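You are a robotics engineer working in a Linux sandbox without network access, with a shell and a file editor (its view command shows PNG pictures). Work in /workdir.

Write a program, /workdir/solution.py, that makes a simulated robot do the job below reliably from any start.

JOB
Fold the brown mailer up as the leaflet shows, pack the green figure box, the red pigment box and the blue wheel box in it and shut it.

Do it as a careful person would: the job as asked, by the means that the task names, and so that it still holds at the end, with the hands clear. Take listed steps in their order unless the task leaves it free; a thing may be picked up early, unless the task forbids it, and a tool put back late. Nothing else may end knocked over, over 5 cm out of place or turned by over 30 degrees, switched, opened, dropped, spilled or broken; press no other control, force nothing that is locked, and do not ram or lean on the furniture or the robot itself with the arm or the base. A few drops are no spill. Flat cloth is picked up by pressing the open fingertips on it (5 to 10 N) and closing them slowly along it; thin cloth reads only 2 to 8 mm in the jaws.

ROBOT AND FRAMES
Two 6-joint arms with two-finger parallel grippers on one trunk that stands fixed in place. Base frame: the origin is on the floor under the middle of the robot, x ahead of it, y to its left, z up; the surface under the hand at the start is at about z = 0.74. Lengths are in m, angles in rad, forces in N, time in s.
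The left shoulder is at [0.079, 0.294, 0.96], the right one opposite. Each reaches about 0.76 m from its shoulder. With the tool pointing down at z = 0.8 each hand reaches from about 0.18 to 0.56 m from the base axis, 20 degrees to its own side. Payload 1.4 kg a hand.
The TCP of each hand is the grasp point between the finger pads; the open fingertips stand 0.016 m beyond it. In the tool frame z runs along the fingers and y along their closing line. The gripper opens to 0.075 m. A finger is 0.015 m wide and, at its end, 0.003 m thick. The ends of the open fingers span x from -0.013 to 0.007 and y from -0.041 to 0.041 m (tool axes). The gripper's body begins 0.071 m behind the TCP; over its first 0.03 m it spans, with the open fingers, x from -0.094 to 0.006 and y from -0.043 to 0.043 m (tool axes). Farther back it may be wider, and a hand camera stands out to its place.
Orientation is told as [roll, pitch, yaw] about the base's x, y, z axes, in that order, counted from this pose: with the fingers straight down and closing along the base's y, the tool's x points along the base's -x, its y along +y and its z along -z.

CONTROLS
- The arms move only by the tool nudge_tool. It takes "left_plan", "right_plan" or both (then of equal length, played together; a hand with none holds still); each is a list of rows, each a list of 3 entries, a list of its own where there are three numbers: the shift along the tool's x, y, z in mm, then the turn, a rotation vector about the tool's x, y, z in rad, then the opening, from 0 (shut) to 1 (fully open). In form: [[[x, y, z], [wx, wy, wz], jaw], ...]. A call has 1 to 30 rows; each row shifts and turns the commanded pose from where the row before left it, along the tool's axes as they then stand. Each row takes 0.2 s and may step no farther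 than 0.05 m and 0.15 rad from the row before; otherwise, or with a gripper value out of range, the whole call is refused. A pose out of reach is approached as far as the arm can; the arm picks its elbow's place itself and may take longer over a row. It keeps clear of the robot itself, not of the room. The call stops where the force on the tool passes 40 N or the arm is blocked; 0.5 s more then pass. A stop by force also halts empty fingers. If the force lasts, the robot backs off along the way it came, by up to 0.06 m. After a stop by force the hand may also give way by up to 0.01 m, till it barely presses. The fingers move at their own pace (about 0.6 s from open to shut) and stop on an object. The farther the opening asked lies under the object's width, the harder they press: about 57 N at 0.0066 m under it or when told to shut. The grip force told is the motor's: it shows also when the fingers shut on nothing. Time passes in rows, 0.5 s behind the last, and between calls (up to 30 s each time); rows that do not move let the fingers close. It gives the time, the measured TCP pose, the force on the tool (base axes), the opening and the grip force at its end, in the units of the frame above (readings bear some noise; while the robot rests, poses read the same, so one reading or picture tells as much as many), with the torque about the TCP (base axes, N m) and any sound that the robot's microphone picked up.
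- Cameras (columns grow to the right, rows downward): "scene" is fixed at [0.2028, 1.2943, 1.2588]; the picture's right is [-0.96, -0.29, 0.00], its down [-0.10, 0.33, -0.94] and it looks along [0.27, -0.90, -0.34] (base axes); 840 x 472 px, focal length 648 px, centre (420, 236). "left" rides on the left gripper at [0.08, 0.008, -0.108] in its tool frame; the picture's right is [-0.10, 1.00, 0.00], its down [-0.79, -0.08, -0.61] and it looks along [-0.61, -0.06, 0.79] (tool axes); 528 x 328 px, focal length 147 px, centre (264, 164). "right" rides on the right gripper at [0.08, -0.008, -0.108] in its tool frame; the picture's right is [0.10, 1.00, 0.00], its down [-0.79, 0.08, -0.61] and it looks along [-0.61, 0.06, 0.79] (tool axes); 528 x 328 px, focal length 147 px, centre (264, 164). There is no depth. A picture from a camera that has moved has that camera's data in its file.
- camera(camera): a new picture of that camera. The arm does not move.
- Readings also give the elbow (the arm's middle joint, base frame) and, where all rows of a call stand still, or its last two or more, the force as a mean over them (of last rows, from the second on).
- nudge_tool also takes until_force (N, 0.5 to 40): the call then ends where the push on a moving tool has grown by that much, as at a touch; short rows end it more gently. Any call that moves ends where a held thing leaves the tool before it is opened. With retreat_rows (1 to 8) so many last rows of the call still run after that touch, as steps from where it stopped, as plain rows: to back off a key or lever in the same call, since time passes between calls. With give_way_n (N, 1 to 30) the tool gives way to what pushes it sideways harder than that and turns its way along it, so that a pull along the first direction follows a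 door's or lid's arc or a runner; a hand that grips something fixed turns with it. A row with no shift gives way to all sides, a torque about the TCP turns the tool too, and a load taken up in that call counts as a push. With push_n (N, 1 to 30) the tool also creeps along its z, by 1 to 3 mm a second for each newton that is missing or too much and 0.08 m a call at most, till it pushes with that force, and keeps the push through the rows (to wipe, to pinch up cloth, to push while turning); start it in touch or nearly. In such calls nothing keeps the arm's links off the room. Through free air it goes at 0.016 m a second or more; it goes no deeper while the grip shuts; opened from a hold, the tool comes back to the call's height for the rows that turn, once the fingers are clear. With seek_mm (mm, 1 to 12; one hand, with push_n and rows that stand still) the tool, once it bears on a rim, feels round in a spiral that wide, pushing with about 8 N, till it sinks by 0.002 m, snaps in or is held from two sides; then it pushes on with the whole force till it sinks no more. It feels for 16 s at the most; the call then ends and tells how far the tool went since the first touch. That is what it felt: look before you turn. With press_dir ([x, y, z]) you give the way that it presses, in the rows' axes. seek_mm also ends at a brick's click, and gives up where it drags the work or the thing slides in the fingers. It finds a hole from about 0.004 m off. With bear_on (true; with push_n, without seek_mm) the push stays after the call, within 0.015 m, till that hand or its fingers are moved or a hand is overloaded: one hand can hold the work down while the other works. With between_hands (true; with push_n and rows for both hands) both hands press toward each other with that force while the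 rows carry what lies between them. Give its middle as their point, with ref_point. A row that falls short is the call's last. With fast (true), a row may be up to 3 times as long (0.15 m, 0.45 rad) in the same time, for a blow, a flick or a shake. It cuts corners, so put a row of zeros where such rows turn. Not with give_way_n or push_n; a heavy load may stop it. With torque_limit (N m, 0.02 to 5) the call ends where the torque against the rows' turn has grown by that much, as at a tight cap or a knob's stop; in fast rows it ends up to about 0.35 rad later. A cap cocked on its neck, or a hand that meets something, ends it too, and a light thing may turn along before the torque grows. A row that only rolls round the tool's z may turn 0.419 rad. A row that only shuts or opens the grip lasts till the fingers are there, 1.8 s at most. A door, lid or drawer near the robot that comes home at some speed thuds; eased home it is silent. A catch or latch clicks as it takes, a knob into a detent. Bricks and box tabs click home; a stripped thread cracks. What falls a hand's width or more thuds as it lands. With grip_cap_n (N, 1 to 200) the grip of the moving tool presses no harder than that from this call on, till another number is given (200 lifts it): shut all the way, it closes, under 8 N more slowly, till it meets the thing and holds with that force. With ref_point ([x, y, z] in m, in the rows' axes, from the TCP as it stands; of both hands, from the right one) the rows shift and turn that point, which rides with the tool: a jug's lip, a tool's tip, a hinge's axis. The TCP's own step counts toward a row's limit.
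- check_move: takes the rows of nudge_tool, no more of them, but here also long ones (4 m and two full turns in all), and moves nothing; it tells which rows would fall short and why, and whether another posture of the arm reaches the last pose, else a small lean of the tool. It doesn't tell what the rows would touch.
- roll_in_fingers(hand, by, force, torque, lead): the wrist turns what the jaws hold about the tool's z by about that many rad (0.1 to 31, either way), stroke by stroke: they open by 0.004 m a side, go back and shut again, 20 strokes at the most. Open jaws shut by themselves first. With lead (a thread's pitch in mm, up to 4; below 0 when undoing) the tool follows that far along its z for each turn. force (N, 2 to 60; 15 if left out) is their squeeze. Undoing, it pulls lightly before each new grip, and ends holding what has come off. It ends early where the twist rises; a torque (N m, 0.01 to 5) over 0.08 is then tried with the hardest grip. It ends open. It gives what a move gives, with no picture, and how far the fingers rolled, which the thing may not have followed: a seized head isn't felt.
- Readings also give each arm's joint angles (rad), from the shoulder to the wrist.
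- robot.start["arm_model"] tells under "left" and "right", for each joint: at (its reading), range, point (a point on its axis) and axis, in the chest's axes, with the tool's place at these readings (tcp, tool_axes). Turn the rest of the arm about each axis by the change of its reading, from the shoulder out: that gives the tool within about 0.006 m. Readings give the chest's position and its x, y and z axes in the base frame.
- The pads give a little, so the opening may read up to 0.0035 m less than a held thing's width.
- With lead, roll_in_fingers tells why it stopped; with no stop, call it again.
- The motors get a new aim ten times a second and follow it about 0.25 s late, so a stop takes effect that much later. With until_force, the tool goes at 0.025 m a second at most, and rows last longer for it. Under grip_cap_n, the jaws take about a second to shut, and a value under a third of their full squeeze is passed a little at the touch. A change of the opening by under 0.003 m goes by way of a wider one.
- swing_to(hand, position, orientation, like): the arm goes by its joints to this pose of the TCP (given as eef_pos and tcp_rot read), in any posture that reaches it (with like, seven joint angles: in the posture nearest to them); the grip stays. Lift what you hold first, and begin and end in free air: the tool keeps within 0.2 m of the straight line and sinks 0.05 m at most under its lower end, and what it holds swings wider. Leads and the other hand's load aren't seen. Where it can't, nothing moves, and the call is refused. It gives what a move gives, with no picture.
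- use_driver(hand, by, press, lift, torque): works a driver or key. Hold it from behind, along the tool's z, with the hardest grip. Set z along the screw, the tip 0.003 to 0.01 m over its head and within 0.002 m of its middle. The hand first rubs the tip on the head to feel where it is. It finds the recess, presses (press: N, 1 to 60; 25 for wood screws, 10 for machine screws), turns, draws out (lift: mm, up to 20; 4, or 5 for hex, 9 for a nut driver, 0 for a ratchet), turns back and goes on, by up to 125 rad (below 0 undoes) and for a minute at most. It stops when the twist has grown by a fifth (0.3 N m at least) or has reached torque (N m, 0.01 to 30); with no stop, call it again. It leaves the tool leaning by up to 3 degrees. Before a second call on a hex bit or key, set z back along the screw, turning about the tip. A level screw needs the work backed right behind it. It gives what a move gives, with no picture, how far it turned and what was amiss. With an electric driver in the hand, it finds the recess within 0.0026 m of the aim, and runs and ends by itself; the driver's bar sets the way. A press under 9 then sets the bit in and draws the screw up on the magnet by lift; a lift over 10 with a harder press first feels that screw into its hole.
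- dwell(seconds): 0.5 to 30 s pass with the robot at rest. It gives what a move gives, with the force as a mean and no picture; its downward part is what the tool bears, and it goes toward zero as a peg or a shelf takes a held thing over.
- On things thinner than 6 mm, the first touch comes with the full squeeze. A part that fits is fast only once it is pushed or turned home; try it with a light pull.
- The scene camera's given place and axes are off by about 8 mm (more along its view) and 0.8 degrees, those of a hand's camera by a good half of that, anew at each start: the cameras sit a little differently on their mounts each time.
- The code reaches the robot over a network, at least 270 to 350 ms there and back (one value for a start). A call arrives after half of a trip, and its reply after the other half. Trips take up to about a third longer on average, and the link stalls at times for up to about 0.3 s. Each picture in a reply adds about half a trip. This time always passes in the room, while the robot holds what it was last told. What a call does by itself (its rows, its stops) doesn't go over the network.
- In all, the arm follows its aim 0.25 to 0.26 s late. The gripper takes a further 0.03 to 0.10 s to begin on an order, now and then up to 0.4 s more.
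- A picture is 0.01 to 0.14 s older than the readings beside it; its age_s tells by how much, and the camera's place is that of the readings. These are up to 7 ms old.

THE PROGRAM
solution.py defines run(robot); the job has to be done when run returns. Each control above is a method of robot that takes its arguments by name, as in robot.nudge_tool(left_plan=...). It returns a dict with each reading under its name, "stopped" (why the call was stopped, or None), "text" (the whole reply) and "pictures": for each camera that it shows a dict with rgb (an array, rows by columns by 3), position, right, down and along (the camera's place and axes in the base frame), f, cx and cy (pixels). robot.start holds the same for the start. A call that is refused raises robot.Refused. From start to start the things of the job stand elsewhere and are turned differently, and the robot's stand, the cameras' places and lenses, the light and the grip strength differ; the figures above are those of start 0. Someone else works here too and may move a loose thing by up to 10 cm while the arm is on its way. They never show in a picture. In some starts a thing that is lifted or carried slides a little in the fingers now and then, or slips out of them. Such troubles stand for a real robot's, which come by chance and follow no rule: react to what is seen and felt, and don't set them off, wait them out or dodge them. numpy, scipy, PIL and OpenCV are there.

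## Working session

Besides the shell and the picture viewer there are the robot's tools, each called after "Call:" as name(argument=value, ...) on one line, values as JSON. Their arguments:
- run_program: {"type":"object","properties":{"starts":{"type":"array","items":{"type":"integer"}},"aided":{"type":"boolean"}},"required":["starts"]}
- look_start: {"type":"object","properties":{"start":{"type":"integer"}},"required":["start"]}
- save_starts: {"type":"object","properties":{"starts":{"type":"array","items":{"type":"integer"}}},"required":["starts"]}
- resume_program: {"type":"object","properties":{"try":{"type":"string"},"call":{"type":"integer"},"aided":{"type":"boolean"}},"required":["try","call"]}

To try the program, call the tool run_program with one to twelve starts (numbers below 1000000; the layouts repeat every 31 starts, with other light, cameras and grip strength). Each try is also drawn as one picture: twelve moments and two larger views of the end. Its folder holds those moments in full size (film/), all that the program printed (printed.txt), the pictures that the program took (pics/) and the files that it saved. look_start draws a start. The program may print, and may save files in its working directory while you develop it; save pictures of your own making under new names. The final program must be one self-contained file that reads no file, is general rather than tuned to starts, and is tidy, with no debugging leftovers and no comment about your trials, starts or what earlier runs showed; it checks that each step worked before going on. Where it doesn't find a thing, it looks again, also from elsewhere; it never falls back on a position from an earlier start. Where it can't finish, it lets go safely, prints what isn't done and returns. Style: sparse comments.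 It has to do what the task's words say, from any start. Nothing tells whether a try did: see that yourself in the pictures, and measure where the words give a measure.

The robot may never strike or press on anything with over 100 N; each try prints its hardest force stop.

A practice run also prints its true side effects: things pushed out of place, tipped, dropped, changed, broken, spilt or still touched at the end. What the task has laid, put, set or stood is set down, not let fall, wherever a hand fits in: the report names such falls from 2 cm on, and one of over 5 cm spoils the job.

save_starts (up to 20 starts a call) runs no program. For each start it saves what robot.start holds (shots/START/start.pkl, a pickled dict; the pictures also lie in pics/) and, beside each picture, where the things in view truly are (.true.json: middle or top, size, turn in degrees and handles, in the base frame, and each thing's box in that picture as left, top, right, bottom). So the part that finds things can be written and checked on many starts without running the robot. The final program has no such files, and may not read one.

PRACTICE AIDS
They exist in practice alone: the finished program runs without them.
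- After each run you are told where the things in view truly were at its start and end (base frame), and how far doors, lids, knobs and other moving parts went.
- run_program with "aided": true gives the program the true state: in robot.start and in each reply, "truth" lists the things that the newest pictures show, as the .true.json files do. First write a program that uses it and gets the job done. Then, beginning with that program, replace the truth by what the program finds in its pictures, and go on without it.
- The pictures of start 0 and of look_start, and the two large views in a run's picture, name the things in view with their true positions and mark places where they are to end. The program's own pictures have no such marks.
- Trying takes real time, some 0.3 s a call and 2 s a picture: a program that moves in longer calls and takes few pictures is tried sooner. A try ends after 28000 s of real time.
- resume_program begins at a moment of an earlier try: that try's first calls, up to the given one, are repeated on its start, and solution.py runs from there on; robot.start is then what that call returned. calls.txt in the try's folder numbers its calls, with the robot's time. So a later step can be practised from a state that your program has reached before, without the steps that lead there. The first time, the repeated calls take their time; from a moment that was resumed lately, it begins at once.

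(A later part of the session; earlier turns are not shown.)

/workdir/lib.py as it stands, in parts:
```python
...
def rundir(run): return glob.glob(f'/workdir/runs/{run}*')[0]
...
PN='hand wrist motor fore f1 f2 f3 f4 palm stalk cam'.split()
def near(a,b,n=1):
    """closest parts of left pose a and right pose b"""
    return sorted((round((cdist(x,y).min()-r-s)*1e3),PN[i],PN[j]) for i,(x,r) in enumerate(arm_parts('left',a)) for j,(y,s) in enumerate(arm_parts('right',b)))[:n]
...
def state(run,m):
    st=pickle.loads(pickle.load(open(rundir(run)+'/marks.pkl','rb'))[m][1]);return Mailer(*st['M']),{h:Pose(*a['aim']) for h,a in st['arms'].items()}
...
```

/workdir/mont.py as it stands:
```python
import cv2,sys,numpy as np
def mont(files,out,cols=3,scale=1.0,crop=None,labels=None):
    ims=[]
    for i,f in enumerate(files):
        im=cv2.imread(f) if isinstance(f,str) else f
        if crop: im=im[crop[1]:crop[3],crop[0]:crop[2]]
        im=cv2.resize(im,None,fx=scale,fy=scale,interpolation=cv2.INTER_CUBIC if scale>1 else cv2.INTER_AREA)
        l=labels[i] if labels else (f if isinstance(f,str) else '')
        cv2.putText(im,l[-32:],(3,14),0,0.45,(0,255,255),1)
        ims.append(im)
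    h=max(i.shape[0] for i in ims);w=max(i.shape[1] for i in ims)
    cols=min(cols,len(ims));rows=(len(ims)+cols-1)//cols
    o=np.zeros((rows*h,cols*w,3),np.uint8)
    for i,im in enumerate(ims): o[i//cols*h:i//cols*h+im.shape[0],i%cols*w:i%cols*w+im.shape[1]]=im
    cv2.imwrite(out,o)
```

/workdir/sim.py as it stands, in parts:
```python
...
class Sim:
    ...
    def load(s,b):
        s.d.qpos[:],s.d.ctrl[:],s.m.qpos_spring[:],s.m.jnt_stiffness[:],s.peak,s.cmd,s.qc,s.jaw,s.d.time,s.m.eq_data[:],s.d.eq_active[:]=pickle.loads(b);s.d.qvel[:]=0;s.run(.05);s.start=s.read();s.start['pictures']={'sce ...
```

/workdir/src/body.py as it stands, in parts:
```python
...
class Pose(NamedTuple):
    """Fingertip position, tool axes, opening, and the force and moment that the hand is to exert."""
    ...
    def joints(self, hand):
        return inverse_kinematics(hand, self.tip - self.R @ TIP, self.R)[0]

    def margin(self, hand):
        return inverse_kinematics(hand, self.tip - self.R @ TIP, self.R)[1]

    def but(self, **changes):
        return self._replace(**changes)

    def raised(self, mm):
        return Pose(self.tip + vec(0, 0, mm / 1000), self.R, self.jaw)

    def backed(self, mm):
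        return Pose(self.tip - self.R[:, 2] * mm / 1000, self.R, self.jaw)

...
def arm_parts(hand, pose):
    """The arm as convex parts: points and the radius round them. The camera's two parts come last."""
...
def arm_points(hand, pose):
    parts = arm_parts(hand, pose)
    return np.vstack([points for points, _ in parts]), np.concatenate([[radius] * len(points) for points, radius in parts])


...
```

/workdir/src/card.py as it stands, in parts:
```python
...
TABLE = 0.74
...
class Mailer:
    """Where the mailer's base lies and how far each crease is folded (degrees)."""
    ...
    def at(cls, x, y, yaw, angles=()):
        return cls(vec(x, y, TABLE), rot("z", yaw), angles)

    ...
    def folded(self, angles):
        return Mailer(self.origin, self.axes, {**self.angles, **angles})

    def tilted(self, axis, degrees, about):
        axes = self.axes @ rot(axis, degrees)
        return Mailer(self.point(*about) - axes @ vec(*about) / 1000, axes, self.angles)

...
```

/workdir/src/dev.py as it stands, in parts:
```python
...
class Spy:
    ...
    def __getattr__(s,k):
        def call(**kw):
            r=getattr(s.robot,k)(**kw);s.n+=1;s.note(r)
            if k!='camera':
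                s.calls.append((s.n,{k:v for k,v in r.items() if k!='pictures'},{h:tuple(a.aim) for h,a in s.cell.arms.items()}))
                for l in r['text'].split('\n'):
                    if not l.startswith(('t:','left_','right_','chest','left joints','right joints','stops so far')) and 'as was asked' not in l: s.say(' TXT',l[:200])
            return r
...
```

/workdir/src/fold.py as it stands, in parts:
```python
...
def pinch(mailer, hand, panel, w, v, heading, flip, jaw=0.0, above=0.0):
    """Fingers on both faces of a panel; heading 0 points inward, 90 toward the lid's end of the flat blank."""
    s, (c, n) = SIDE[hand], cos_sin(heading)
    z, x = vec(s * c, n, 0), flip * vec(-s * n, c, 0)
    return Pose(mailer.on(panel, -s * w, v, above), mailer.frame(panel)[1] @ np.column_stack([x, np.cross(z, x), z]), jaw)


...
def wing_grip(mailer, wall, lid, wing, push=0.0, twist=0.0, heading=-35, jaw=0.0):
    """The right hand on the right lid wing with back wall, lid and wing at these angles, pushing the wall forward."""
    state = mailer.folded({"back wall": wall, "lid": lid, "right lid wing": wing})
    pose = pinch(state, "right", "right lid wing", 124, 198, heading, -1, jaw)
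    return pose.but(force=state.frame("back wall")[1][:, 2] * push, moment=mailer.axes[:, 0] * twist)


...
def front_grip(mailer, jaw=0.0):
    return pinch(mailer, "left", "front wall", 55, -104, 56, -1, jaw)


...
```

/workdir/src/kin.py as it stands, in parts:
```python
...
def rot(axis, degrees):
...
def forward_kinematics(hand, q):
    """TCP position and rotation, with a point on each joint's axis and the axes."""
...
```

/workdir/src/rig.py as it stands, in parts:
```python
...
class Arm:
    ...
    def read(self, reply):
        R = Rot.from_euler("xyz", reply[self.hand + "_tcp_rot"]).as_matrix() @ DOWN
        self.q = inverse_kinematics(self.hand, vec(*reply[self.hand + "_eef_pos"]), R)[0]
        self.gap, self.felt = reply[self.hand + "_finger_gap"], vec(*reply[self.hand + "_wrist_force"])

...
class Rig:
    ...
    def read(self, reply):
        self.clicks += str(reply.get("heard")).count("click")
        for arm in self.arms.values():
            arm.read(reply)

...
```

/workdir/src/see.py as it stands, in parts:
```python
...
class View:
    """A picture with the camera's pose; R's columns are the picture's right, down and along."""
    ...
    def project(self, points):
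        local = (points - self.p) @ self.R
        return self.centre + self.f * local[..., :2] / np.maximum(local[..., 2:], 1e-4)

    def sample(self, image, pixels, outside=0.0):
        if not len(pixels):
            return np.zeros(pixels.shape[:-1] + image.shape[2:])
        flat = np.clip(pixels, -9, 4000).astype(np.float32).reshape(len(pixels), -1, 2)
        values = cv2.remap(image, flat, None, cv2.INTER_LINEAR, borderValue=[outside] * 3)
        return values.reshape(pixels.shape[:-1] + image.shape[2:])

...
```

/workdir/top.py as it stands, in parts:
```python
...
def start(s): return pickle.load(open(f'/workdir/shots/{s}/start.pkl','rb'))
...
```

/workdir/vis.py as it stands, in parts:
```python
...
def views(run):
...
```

```bash
cd /workdir && sed -n '/== 4/,/== 6/p' runs/082_start103/log.txt | cut -c1-150; cat > /tmp/a.py <<'E'
exec(open('/workdir/lib.py').read())
for run in('082_start103','082_start102'):
  for n,r,aim in pickle.load(open(rundir(run)+'/calls.pkl','rb')):
    d=near(Pose(*aim['left']),Pose(*aim['right']))
    if d[0][0]<40 or 'leant' in r['text']: print(n,d,'leant' in r['text'])
M,A=state('082_start102','11')
for yaw in(-84,-88,-92,-96,-100):
    N=Mailer.at(.465,.028,yaw,M.angles);print(yaw,[[round(pinch(N.folded({'front wall':fw}),'right','right front ear',126,-106,hd,-1).backed(b).margin('right'),2) for fw,b in((70,70),(76,0),(88,0),(88,55))] for hd in(90,100)])
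E
python /tmp/a.py | sed 's/np.float64//g'
```

```text
== 4 153 t332.6
hold_down L45,-39,9 e-0,-1,4 F-2,-6,18 
hold_down L45,-39,9 e-0,-1,4 F-1,-6,17 
fold_back_wa R110,197,33 e-0,0,-1 F-0,2,1 g2.1 rlw:56
fold_back_wa R122,13,101 e-1,10,12 F16,3,24 g2.1 rbe:-32 bw:149 l:-60 rlw:-10 M:396,29,-122,0
fold_back_wa R123,107,126 e-0,1,1 F1,-0,1 g2.1 rbe:-24 bw:90 l:-43 rlw:13 M:398,27,-124,0
lift_off L42,-40,65 e-3,-2,0 F0,-1,-0 bw:79 l:-33 M:388,35,-125,1
## 4 fold_back_wall(c) 388,35,-125 rbe:-24 bw:79 l:-33 rlw:12
== 5 161 t363.4
carry_to R102,225,55 e-2,1,0 F0,-0,1 g2.1 rbe:-8 bw:58 l:-30 M:453,25,-127,23
fold_front_w L-72,-178,101 e-0,-1,-4 F0,-1,-0 g38 M:451,26,-127,24
 est-true -3.8,11.7,1.4 s0.83
close_on L-55,-105,3 e0,-1,-3 F0,-0,1 g2.1 fw:7 bw:54 M:450,27,-127,20
 TXT the right forearm leant on something, up to 7 N
release R176,161,108 e-6,-5,-6 F-0,2,-0 g34 
fold_front_w R259,-9,232 e0,0,2 F1,-0,-0 lbe:-7
carry_to L6,-83,-7 e-1,6,16 F1,-2,2 g2.1 fw:45 lbe:-4 M:464,2,-96,7
carry_to L-55,-79,40 e0,2,1 F1,2,4 g2.1 fw:62 rbe:-14 bw:56 lbe:-10 M:455,12,-95,1
release L-88,-103,78 e-2,-0,-1 F-1,1,-2 g34 fw:53
## 5 fold_front_wall(c) 455,12,-95 fw:53 rbe:-14 bw:56 lbe:-11 l:-30
== 6 173 t400.8
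169 [(367, 'f2', 'f1')] True
229 [(-4, 'motor', 'motor')] False
230 [(10, 'motor', 'motor')] False
231 [(4, 'motor', 'palm')] False
237 [(1, 'motor', 'motor')] False
238 [(-1, 'motor', 'motor')] False
-84 [[(0.86), (0.89), (0.53), (0.36)], [(1.05), (1.16), (0.83), (0.68)]]
-88 [[(0.85), (0.89), (0.55), (0.38)], [(1.06), (1.15), (0.83), (0.68)]]
-92 [[(0.83), (0.88), (0.57), (0.4)], [(1.06), (1.13), (0.83), (0.68)]]
-96 [[(0.8), (0.88), (0.59), (0.42)], [(1.02), (1.1), (0.83), (0.68)]]
-100 [[(0.77), (0.87), (0.61), (0.44)], [(0.96), (1.07), (0.83), (0.67)]]
```

```bash
cd /workdir && sed -n '/== 4/,/== 6/p' runs/082_start102/log.txt | cut -c1-150 | grep -E 'bw:1|release|carry'; cat > /tmp/a.py <<'E'
exec(open('/workdir/lib.py').read())
np.set_printoptions(precision=3)
for n,r,aim in pickle.load(open(rundir('082_start103')+'/calls.pkl','rb')):
    if n in(168,169):
        p=Pose(*aim['right']);q=p.joints('right');print(n,q,np.delete(r['right_joint angles'],2),p.tip,p.R[:,2]);print(forward_kinematics('right',q)[2][2:5]);print([(k,(x[:,2].min()-s).round(3),(x[:,1].min()-s).round(3)) for k,(x,s) in zip(PN,arm_parts('right',p))])
E
python /tmp/a.py | sed 's/np.float64//g'; ls runs/082_start103/pics | grep -v json | tail -22 | head -4; python - <<'E'
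import glob,cv2,numpy as np
f=sorted(glob.glob('/workdir/runs/082_start103/pics/*scene.png'));print(len(f))
import pickle
R=pickle.load(open('/workdir/runs/082_start103/views.pkl','rb'))
r=[r for r in R if r['fn']=='observe' and 160<r['n']<170 and r['v']['name']=='scene'][0]
cv2.imwrite('/workdir/v/a.png',cv2.resize(r['v']['rgb'][40:340,200:680,::-1],None,fx=1.6,fy=1.6))
E
```

```text
fold_back_wa R121,10,102 e-2,7,12 F18,4,23 g2.3 rbe:-35 bw:150 rlw:-11 l:-61 M:393,37,-122,0
carry_to R85,232,56 e-2,2,1 F0,-2,1 g1.9 rbe:-4 bw:58 l:-28 M:437,44,-124,28
release R182,164,116 e-1,-0,-2 F0,1,0 g34 lbe:-8
carry_to L4,-76,-9 e-1,7,19 F1,-2,2 g2.3 fw:44 lbe:-4 M:469,16,-94,8
carry_to L-55,-80,38 e0,1,-1 F1,1,3 g2.3 fw:63 rbe:-12 bw:58 lbe:-12 M:457,27,-92,1
release L-84,-103,79 e2,0,-1 F1,2,-1 g33 fw:53
168 [-0.105  1.555  0.517  1.456  0.229 -0.332] [-0.12   1.614  0.386  1.553  0.25  -0.349] [ 0.516 -0.173  0.795] [ 0.018  0.978 -0.21 ]
[[ 0.342 -0.33   0.964]
 [ 0.585 -0.355  0.899]
 [ 0.557 -0.353  0.831]]
[('hand', (0.787), (-0.384)), ('wrist', (0.795), (-0.391)), ('motor', (0.77), (-0.395)), ('fore', (0.857), (-0.397)), ('f1', (0.795), (-0.228)), ('f2', (0.784), (-0.231)), ('f3', (0.803), (-0.249)), ('f4', (0.781), (-0.254)), ('palm', (0.763), (-0.283)), ('stalk', (0.813), (-0.32)), ('cam', (0.806), (-0.326))]
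169 [-0.243  1.047  1.517  0.39   0.225  0.198] [-0.241  1.065  1.506  0.421  0.253  0.185] [ 0.501 -0.224  0.807] [ 0.275  0.936 -0.219]
[[ 0.301 -0.36   1.092]
 [ 0.48  -0.404  0.919]
 [ 0.493 -0.408  0.847]]
[('hand', (0.803), (-0.439)), ('wrist', (0.811), (-0.444)), ('motor', (0.811), (-0.459)), ('fore', (0.877), (-0.446)), ('f1', (0.824), (-0.287)), ('f2', (0.784), (-0.298)), ('f3', (0.835), (-0.317)), ('f4', (0.782), (-0.329)), ('palm', (0.781), (-0.354)), ('stalk', (0.827), (-0.369)), ('cam', (0.814), (-0.35))]
182_right.png
183_scene.png
196_left.png
197_scene.png
21
```

View /workdir/v/a.png

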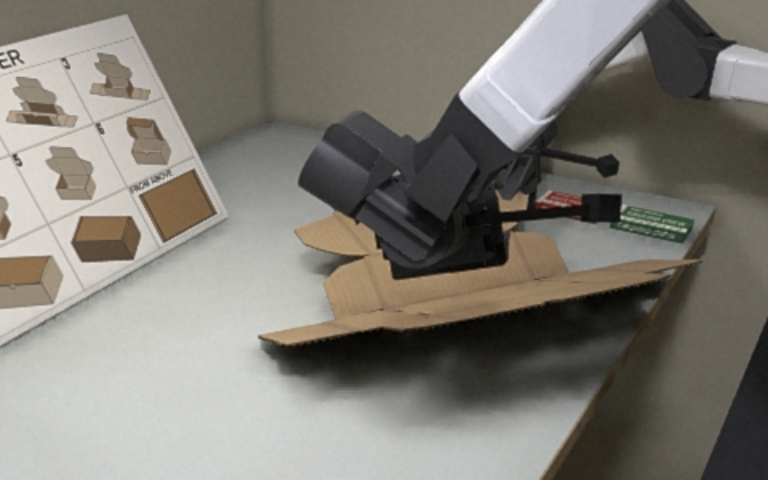

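```bash
cd /workdir && cat > /tmp/a.py <<'E'
exec(open('/workdir/lib.py').read())
for run in('082_start103','082_start102','082_start101','072','074','075','076','081'):
    o=[]
    for n,r,aim in pickle.load(open(rundir(run)+'/calls.pkl','rb')):
        x,s=arm_points('right',Pose(*aim['right']));y=(x[:,1]-s).min()
        if y<-.395: o.append(f'{n}:{y*1e3:.0f}')
        x,s=arm_points('left',Pose(*aim['left']));y=(x[:,1]+s)[x[:,2]-s<.87].max(initial=0)
        if y>.40: o.append(f'L{n}:{y*1e3:.0f}')
    print(run,*o)
M,A=state('082_start103','5')
for H in((.44,.035,-126),(.44,.08,-126),(.43,.08,-122),(.43,.09,-126),(.42,.09,-120),(.43,.1,-130)):
    N=Mailer.at(*H,M.angles).folded({"back wall": 61, "lid": -32}).tilted("x", -25, (0, 61.5, 0));R=wing_grip(N,61,-32,12);L=front_grip(N)
    print(H,R.joints('right').round(2).tolist(),[(round(p.margin('right'),2),round(min((x[:,1]-s).min() for x,s in arm_parts('right',p)),3)) for p in [R]+[R.but(R=R.R@rot('y',k)).backed(45) for k in(0,15,-15,-30)]],[round(p.margin('left'),2) for p in(L,L.backed(50),L.backed(30).raised(115))])
E
python /tmp/a.py | sed 's/np.float64//g; s/[()]//g'
```

```text
082_start103 L7:460 L71:517 L72:517 157:-400 163:-397 164:-397 167:-397 L167:404 168:-397 169:-459 218:-413 219:-413 222:-404 235:-404
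082_start102 L7:447 L69:477 L70:477 145:-413 151:-397 152:-397 155:-397 L155:409 156:-397 157:-459 206:-430 207:-430 210:-421
082_start101
072 240:-435 241:-435 244:-425 257:-421
074 L291:469 L292:469
075
076
081
0.44, 0.035, -126 [-0.11, 1.55, 0.52, 1.46, 0.23, -0.33] [0.08, -0.397, -0.36, -0.444, -1.64, -0.417, 0.19, -0.448, 0.36, -0.428] [0.39, 0.32, 0.35]
0.44, 0.08, -126 [-0.02, 1.32, 1.0, 0.81, 0.21, 0.08] [0.18, -0.35, 0.1, -0.396, -1.48, -0.375, 0.24, -0.396, 0.46, -0.379] [0.32, 0.3, 0.3]
0.43, 0.08, -122 [0.0, 1.58, 0.45, 1.33, 0.22, -0.17] [0.04, -0.341, -0.38, -0.386, -1.85, -0.362, 0.21, -0.39, 0.4, -0.378] [0.35, 0.3, 0.32]
0.43, 0.09, -126 [0.0, 1.24, 1.16, 0.63, 0.21, 0.17] [0.18, -0.341, 0.19, -0.385, -1.27, -0.366, 0.25, -0.384, 0.46, -0.368] [0.31, 0.3, 0.3]
0.42, 0.09, -120 [0.03, 1.68, 0.24, 1.47, 0.22, -0.19] [-0.04, -0.333, -0.45, -0.37, -1.92, -0.346, 0.21, -0.375, 0.4, -0.366] [0.35, 0.3, 0.31]
0.43, 0.1, -130 [0.01, 1.1, 1.52, 0.09, 0.23, 0.51] [0.2, -0.339, 0.18, -0.381, -0.67, -0.369, 0.31, -0.376, 0.27, -0.357] [0.3, 0.32, 0.31]
```

```bash
cd /workdir && cat > /tmp/a.py <<'E'
exec(open('/workdir/lib.py').read())
import os
ims=[]
S=sorted(int(s) for s in os.listdir('shots') if s.isdigit() and int(s)<31);print(len(S))
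for s in S:
    v=View('scene',top.start(s)['pictures']['scene'])
    g=np.stack(np.meshgrid(np.arange(.1,.9,.005),np.arange(.75,-.65,-.005),[TABLE]),-1)[:,:,0]
    im=np.uint8(v.sample(np.float32(v.rgb),v.project(g)))[...,::-1].copy()
    for y in(.45,-.42): r=int((.75-y)/.005);im[r,::3]=(0,0,255)
    cv2.putText(im,str(s),(2,14),0,.5,(0,255,255),1);ims.append(im)
ims+=[ims[0]*0]*(-len(ims)%11)
cv2.imwrite('v/a.png',np.vstack([np.hstack(ims[i:i+11]) for i in range(0,len(ims),11)]))
E
python /tmp/a.py
```

```text
31
```

View /workdir/v/a.png

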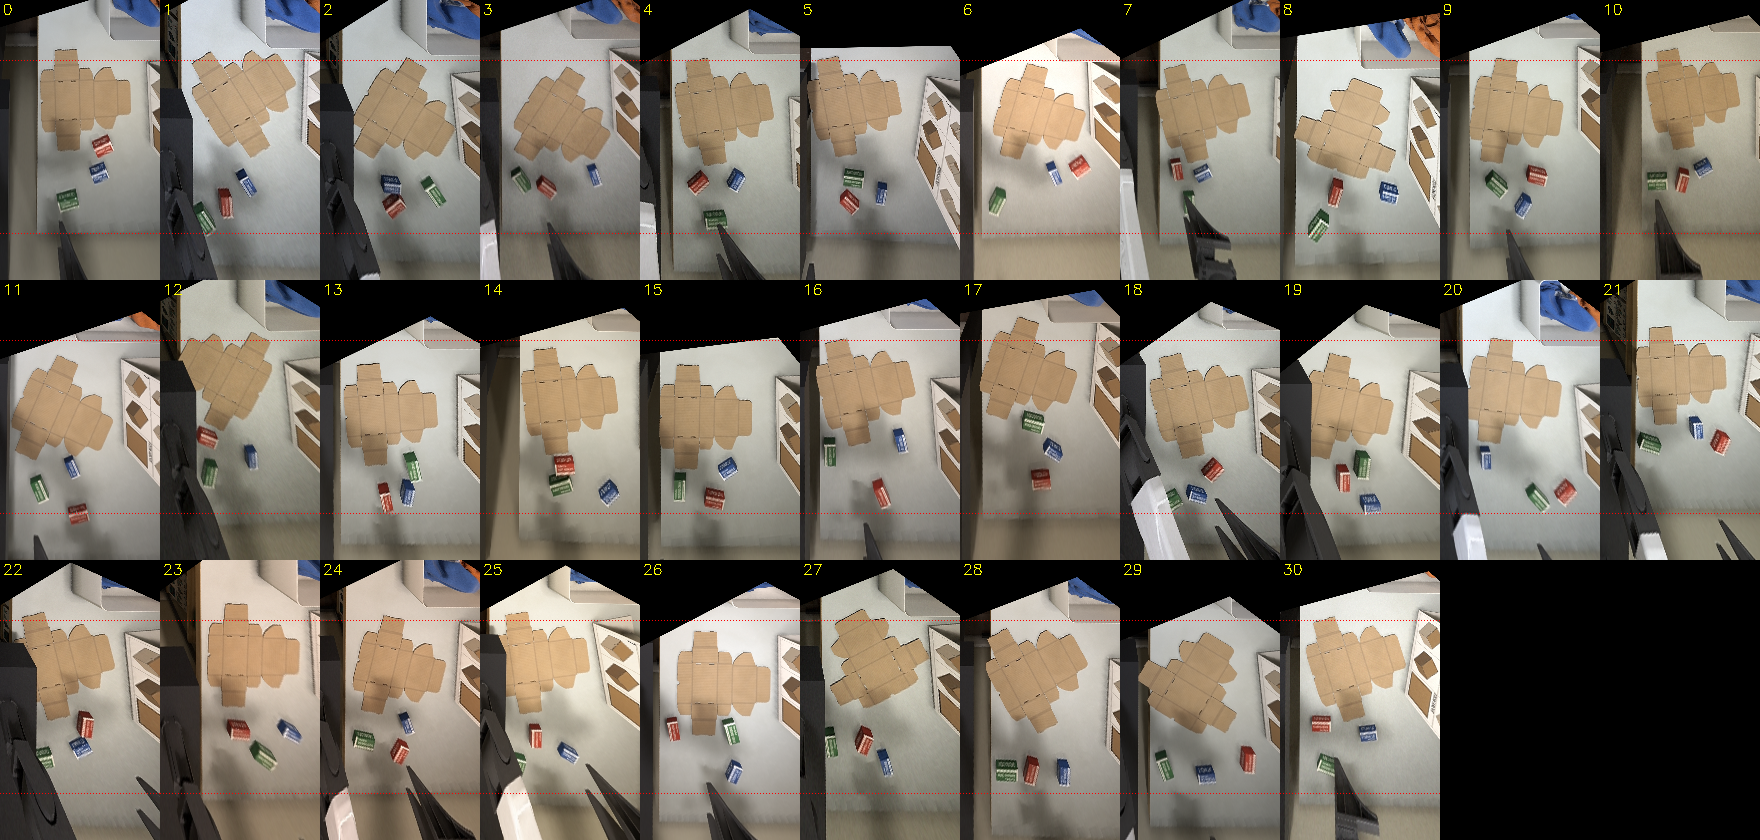

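```bash
cd /workdir && cat parts && wc -l src/*.py && cat x
```

```text
kin card body see rig track prep fold pack shut
   92 src/body.py
   92 src/card.py
   24 src/clear.py
  121 src/dev.py
  107 src/dev0.py
   56 src/dev1.py
   12 src/dev2.py
  250 src/fold.py
   79 src/kin.py
   34 src/pack.py
  216 src/prep.py
  138 src/rig.py
  222 src/see.py
   90 src/shut.py
   25 src/steps.py
   99 src/track.py
 1657 total
#!/usr/bin/env python
"""./x 'body of main(c)' [-r RUN:mark] [-s fn,fn] [-d dry args...]"""
import sys,os,glob,pickle,base64
a=sys.argv[1:];dry=a[a.index('-d')+1:] if '-d' in a else None;a=a[:a.index('-d')] if dry is not None else a;R=None
if '-r' in a:
    run,m=a[a.index('-r')+1].split(':');d=glob.glob(f'runs/{run}*')[0];n,st=pickle.load(open(d+'/marks.pkl','rb'))[m];R=(n,base64.b64encode(st));print('resume',d[5:],n)
S=[s[:12] for s in a[a.index('-s')+1].split(',')] if '-s' in a else []
src=''.join(open(f'src/{f}.py').read() for f in open('parts').read().split()+['dev'])
open('solution.py','w').write(src+f'RESUME={R}\nSPLIT={S}\ndef main(c):\n    '+a[0].replace('\n','\n    ')+'\n')
if dry is not None: os.execvp('python',['python','dry.py']+dry)
```

```bash
cd /workdir && cat src/kin.py src/card.py src/body.py
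```

```text
import re
from typing import NamedTuple

import cv2
import numpy as np
from scipy.linalg import block_diag
from scipy.spatial.distance import cdist
from scipy.spatial.transform import Rotation as Rot

HANDS = ("left", "right")
SIDE = {"left": 1.0, "right": -1.0}
DOWN = np.diag([-1.0, 1.0, -1.0])
TCP_OFFSET = np.array([0.044, 0.0, 0.1663])
JOINT_RANGE = np.array([[-2.583, 3.019], [-1.536, 2.059], [0.035, 3.054],
                        [-1.536, 1.536], [0.035, 3.107], [-2.059, 2.059]])


def vec(*a):
    return np.array(a, float)


def unit(v):
    return np.asarray(v, float) / np.linalg.norm(v)


def cos_sin(degrees):
    return np.cos(np.radians(degrees)), np.sin(np.radians(degrees))


def turn(vector):
    return cv2.Rodrigues(vector)[0]


def turn_between(a, b):
    return Rot.from_matrix(a.T @ b).as_rotvec()


def rot(axis, degrees):
    c, s = cos_sin(degrees)
    if axis == "x":
        return np.array([[1, 0, 0], [0, c, -s], [0, s, c]])
    if axis == "y":
        return np.array([[c, 0, s], [0, 1, 0], [-s, 0, c]])
    return np.array([[c, -s, 0], [s, c, 0], [0, 0, 1]])


def inverse_kinematics(hand, p, R):
    """Joint angles for a TCP pose, and the smallest distance to a joint limit (below 0: out of reach)."""
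    s = SIDE[hand]
    w = p - R @ TCP_OFFSET - vec(0.06, 0.3 * s, 0.96)
    yaw = np.arctan2(w[1], w[0])
    M = rot("z", -np.degrees(yaw)) @ R
    a = np.arctan2(M[0, 2], M[2, 2]) % (2 * np.pi)
    b = -np.arcsin(np.clip(M[1, 2], -1, 1))
    c = np.arctan2(M[1, 0], M[1, 1])
    r, z = np.hypot(w[0], w[1]) - 0.02 - 0.074 * np.sin(a), w[2] - 0.074 * np.cos(a)
    upper, fore = 0.264, 0.2523
    cos_bend = (r * r + z * z - upper ** 2 - fore ** 2) / (2 * upper * fore)
    bend = np.arccos(np.clip(cos_bend, -1, 1))
    q2 = np.arctan2(r, z) - np.arctan2(fore * np.sin(bend), upper + fore * np.cos(bend))
    q3 = bend + 0.2403
    q = vec(-s * yaw, q2, q3, a - q2 - q3, np.pi / 2 - s * b, -s * c)
    margin = min((q - JOINT_RANGE[:, 0]).min(), (JOINT_RANGE[:, 1] - q).min(), (1 - cos_bend) * 2)
    return q, margin


def forward_kinematics(hand, q):
    """TCP position and rotation, with a point on each joint's axis and the axes."""
    s = SIDE[hand]
    d = np.degrees(q)
    Z = rot("z", -s * d[0])
    points = [vec(0.06, 0.3 * s, 0.96)]
    points.append(points[0] + Z[:, 0] * 0.02)
    for length, pitch in ((0.264, d[1]), (0.2523, d[1] + d[2] - np.degrees(0.2403)), (0.074, d[1:4].sum())):
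        A = Z @ rot("y", pitch)
        points.append(points[-1] + A[:, 2] * length)
    R = A @ rot("x", s * (90 - d[4])) @ rot("z", -s * d[5])
    axes = [vec(0, 0, -s), Z[:, 1], Z[:, 1], Z[:, 1], -s * A[:, 0], -s * R[:, 2]]
    return points[-1] + R @ TCP_OFFSET, R, np.array(points + points[-1:]), np.array(axes)


def mirrored(points):
    return points + [(-u, v) for u, v in reversed(points)]


def blank_panels():
    """name: (parent, a point on the crease, direction away from it, outline); flat, in mm, u right, v to the lid."""
    panels = {
        "base": (None, (0, 0), (0, 1), mirrored([(103.2, -61.5), (103.2, 61.5)])),
        "front wall": ("base", (0, -61.5), (0, -1), mirrored([(99.8, -134.3), (99.8, -61.5)])),
        "back wall": ("base", (0, 61.5), (0, 1), mirrored([(99.8, 61.5), (99.8, 134.3)])),
        "lid": ("back wall", (0, 134.3), (0, 1), mirrored([(92.5, 134.3), (92.5, 254.1)])),
        "tuck flap": ("lid", (0, 254.1), (0, 1), mirrored([(87, 254.1), (87, 302), (82, 315), (69, 320.6)])),
    }
    ear = [(0, 3), (52, 3), (57, 7), (57, 54), (31, 67.5), (0, 70)]
    wing = [(0, 2), (15, 5), (32, 15), (50, 34), (64, 53), (64, 89), (0, 113)]
    for side in HANDS:
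        s = -SIDE[side]
        for name, parent, crease, outline in (
                ("front ear", "front wall", 99.8, [(a, -61.5 - b) for a, b in reversed(ear)]),
                ("back ear", "back wall", 99.8, [(a, 61.5 + b) for a, b in ear]),
                ("lid wing", "lid", 92.5, [(a, 134.3 + b) for a, b in wing]),
                ("outer wall", "base", 103.2, [(0, -62), (73, -62), (73, 62), (0, 62)]),
                ("wall top", side + " outer wall", 176.2, [(0, -58), (6.8, -58), (6.8, 58), (0, 58)]),
                ("inner wall", side + " wall top", 183.0, [(0, -58), (70.6, -55), (70.6, 55), (0, 58)])):
            points = [(s * (crease + a), b) for a, b in outline]
            panels[f"{side} {name}"] = (parent, (s * crease, 0), (s, 0), points[::int(s)])
    return panels


def half_planes(outline):
    corners = np.array(outline, float)
    edges = np.roll(corners, -1, 0) - corners
    normals = edges[:, ::-1] * (1, -1) / np.linalg.norm(edges, axis=1)[:, None]
    return normals, (normals * corners).sum(1)


def beyond(panel, flat):
    """How far flat points (mm) lie outside a panel's outline."""
    normals, limits = BOUNDS[panel]
    return (flat @ normals.T - limits).max(-1)


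TABLE = 0.74
PANELS = blank_panels()
BOUNDS = [half_planes(panel[3]) for panel in PANELS.values()]
CREASE_POINT = np.array([(*panel[1], 0) for panel in PANELS.values()]) / 1000
CREASE_AXIS = np.array([(dv, -du, 0) for _, _, (du, dv), _ in PANELS.values()], float)


class Mailer:
    """Where the mailer's base lies and how far each crease is folded (degrees)."""

    def __init__(self, origin, axes, angles=()):
        self.origin, self.axes, self.angles = origin, axes, dict(angles)

    @classmethod
    def at(cls, x, y, yaw, angles=()):
        return cls(vec(x, y, TABLE), rot("z", yaw), angles)

    @property
    def place(self):
        return vec(*self.origin[:2], np.degrees(np.arctan2(self.axes[1, 0], self.axes[0, 0])))

    def folded(self, angles):
        return Mailer(self.origin, self.axes, {**self.angles, **angles})

    def tilted(self, axis, degrees, about):
        axes = self.axes @ rot(axis, degrees)
        return Mailer(self.point(*about) - axes @ vec(*about) / 1000, axes, self.angles)

    def point(self, u, v, z):
        return self.origin + self.axes @ vec(u, v, z) / 1000

    def frames(self):
        """Offsets and rotations that carry the flat blank's points onto the middle of each panel's card."""
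        found = {"base": (self.point(0, 0, 1.5), self.axes)}
        for name, (parent, (u, v), (du, dv), _) in list(PANELS.items())[1:]:
            p, R = found[name] = found[parent]
            angle = self.angles.get(name, 0.0)
            if angle:
                turned = R @ (rot("x", dv * angle) if dv else rot("y", -du * angle))
                found[name] = p + (R - turned) @ vec(u, v, 0) / 1000, turned
        return tuple(np.array(part) for part in zip(*found.values()))

    def frame(self, panel):
        return tuple(part[list(PANELS).index(panel)] for part in self.frames())

    def on(self, panel, u, v, above=0.0):
        p, R = self.frame(panel)
        return p + R @ vec(u, v, above) / 1000


TIP, PALM_EDGE, CAMERA_MOUNT = vec(0, 0, 0.016), vec(0.006, 0, -0.082), vec(0.06, 0, -0.136)
NONE = np.zeros(3)
TRUNK_FRONT = 0.145


class Pose(NamedTuple):
    """Fingertip position, tool axes, opening, and the force and moment that the hand is to exert."""
    tip: np.ndarray
    R: np.ndarray
    jaw: float = 0.0
    force: np.ndarray = NONE
    moment: np.ndarray = NONE

    @classmethod
    def of(cls, hand, q, jaw):
        p, R, _, _ = forward_kinematics(hand, q)
        return cls(p + R @ TIP, R, jaw)

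    def joints(self, hand):
        return inverse_kinematics(hand, self.tip - self.R @ TIP, self.R)[0]

    def margin(self, hand):
        return inverse_kinematics(hand, self.tip - self.R @ TIP, self.R)[1]

    def but(self, **changes):
        return self._replace(**changes)

    def raised(self, mm):
        return Pose(self.tip + vec(0, 0, mm / 1000), self.R, self.jaw)

    def backed(self, mm):
        return Pose(self.tip - self.R[:, 2] * mm / 1000, self.R, self.jaw)

    def pressing(self, push, at=NONE):
        """Bears down with the point at (tool axes, from the tip)."""
        return self.but(force=vec(0, 0, -push), moment=np.cross(self.R @ at, (0, 0, -push)))

    def by_finger(self, side):
        """Puts the tip of the finger that lies toward this side where the point between the tips was."""
        return self.but(tip=self.tip - self.R[:, 1] * np.sign(self.R[:, 1] @ side) * 0.0375 * self.jaw)

    def toward(self, other, share):
        blend = Pose(*(a + (b - a) * share for a, b in zip(self, other)))
        return blend.but(R=self.R @ turn(turn_between(self.R, other.R) * share))


def loft(*sections):
    """Points on the skin of a body given in mm by sections (z, x from, x to, y from, y to) in tool axes."""
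    rings = []
    for a, b in zip(sections, sections[1:]):
        for z, x0, x1, y0, y1 in np.linspace(a, b, abs(b[0] - a[0]) // 10 + 2):
            xs, ys = (np.linspace(lo, hi, int((hi - lo) / 16) + 2) for lo, hi in ((x0, x1), (y0, y1)))
            rings += [(x, y, z) for x in xs for y in ys if x in (x0, x1) or y in (y0, y1)]
    return np.array(rings) / 1000


FINGER = [loft((0, -5, 6, 0, 2), (-25, -27, 6, 0, 7.5), (-54, -56, 6, 0, 19)),
          loft((-54, -56, 6, 0, 19), (-66, -92, 6, 0, 23), (-75, -92, 6, 0, 23))]
PALM = loft((-75, -94, 6, -43, 43), (-100, -94, 6, -43, 43))
CAMERA = [loft((-135, -15, 80, -10, 10), (-148, -15, 80, -10, 10)),
          loft((-114, 82, 92, -19, 19), (-133, 68, 106, -19, 19), (-155, 82, 100, -19, 19))]


def arm_parts(hand, pose):
    """The arm as convex parts: points and the radius round them. The camera's two parts come last."""
    _, _, joints, axes = forward_kinematics(hand, pose.joints(hand))
    fingers = [(part + (0, 0.0375 * pose.jaw, 0)) * (1, s, 1) for part in FINGER for s in (1, -1)]
    links = [(joints[4], joints[4] + pose.R[:, 2] * 0.06, 0.031), (joints[3], joints[4], 0.036),
             (joints[4], joints[4] + SIDE[hand] * axes[4] * 0.065, 0.036), (joints[2], joints[3], 0.042)]
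    return ([(np.linspace(a, b, 7), radius) for a, b, radius in links]
            + [(pose.tip + part @ pose.R.T, 0.0) for part in fingers + [PALM] + CAMERA])


def arm_points(hand, pose):
    parts = arm_parts(hand, pose)
    return np.vstack([points for points, _ in parts]), np.concatenate([[radius] * len(points) for points, radius in parts])


def clearances(hand, pose, mailer, other=None):
    """Distances in mm from the arm to table, trunk, every raised panel and the other arm."""
    points, radii = arm_points(hand, pose)
    found = {"table": (points[:, 2] - radii).min() - TABLE,
             "trunk": (np.maximum(points[:, 0] - TRUNK_FRONT, points[:, 2] - 0.92) - radii).min() + 0.01}
    for i, (name, p, R) in enumerate(zip(PANELS, *mailer.frames())):
        if abs(R[2, 2]) < 0.997 or p[2] > TABLE + 0.015:
            local = (points - p) @ R
            found[name] = (np.hypot(np.maximum(beyond(i, local[:, :2] * 1000), 0) / 1000, local[:, 2]) - radii).min()
    if other is not None:
        found["other arm"] = (cdist(points[::2], other[0][::2]) - radii[::2, None] - other[1][::2]).min() - 0.02
    return {name: distance * 1000 for name, distance in found.items()}
```

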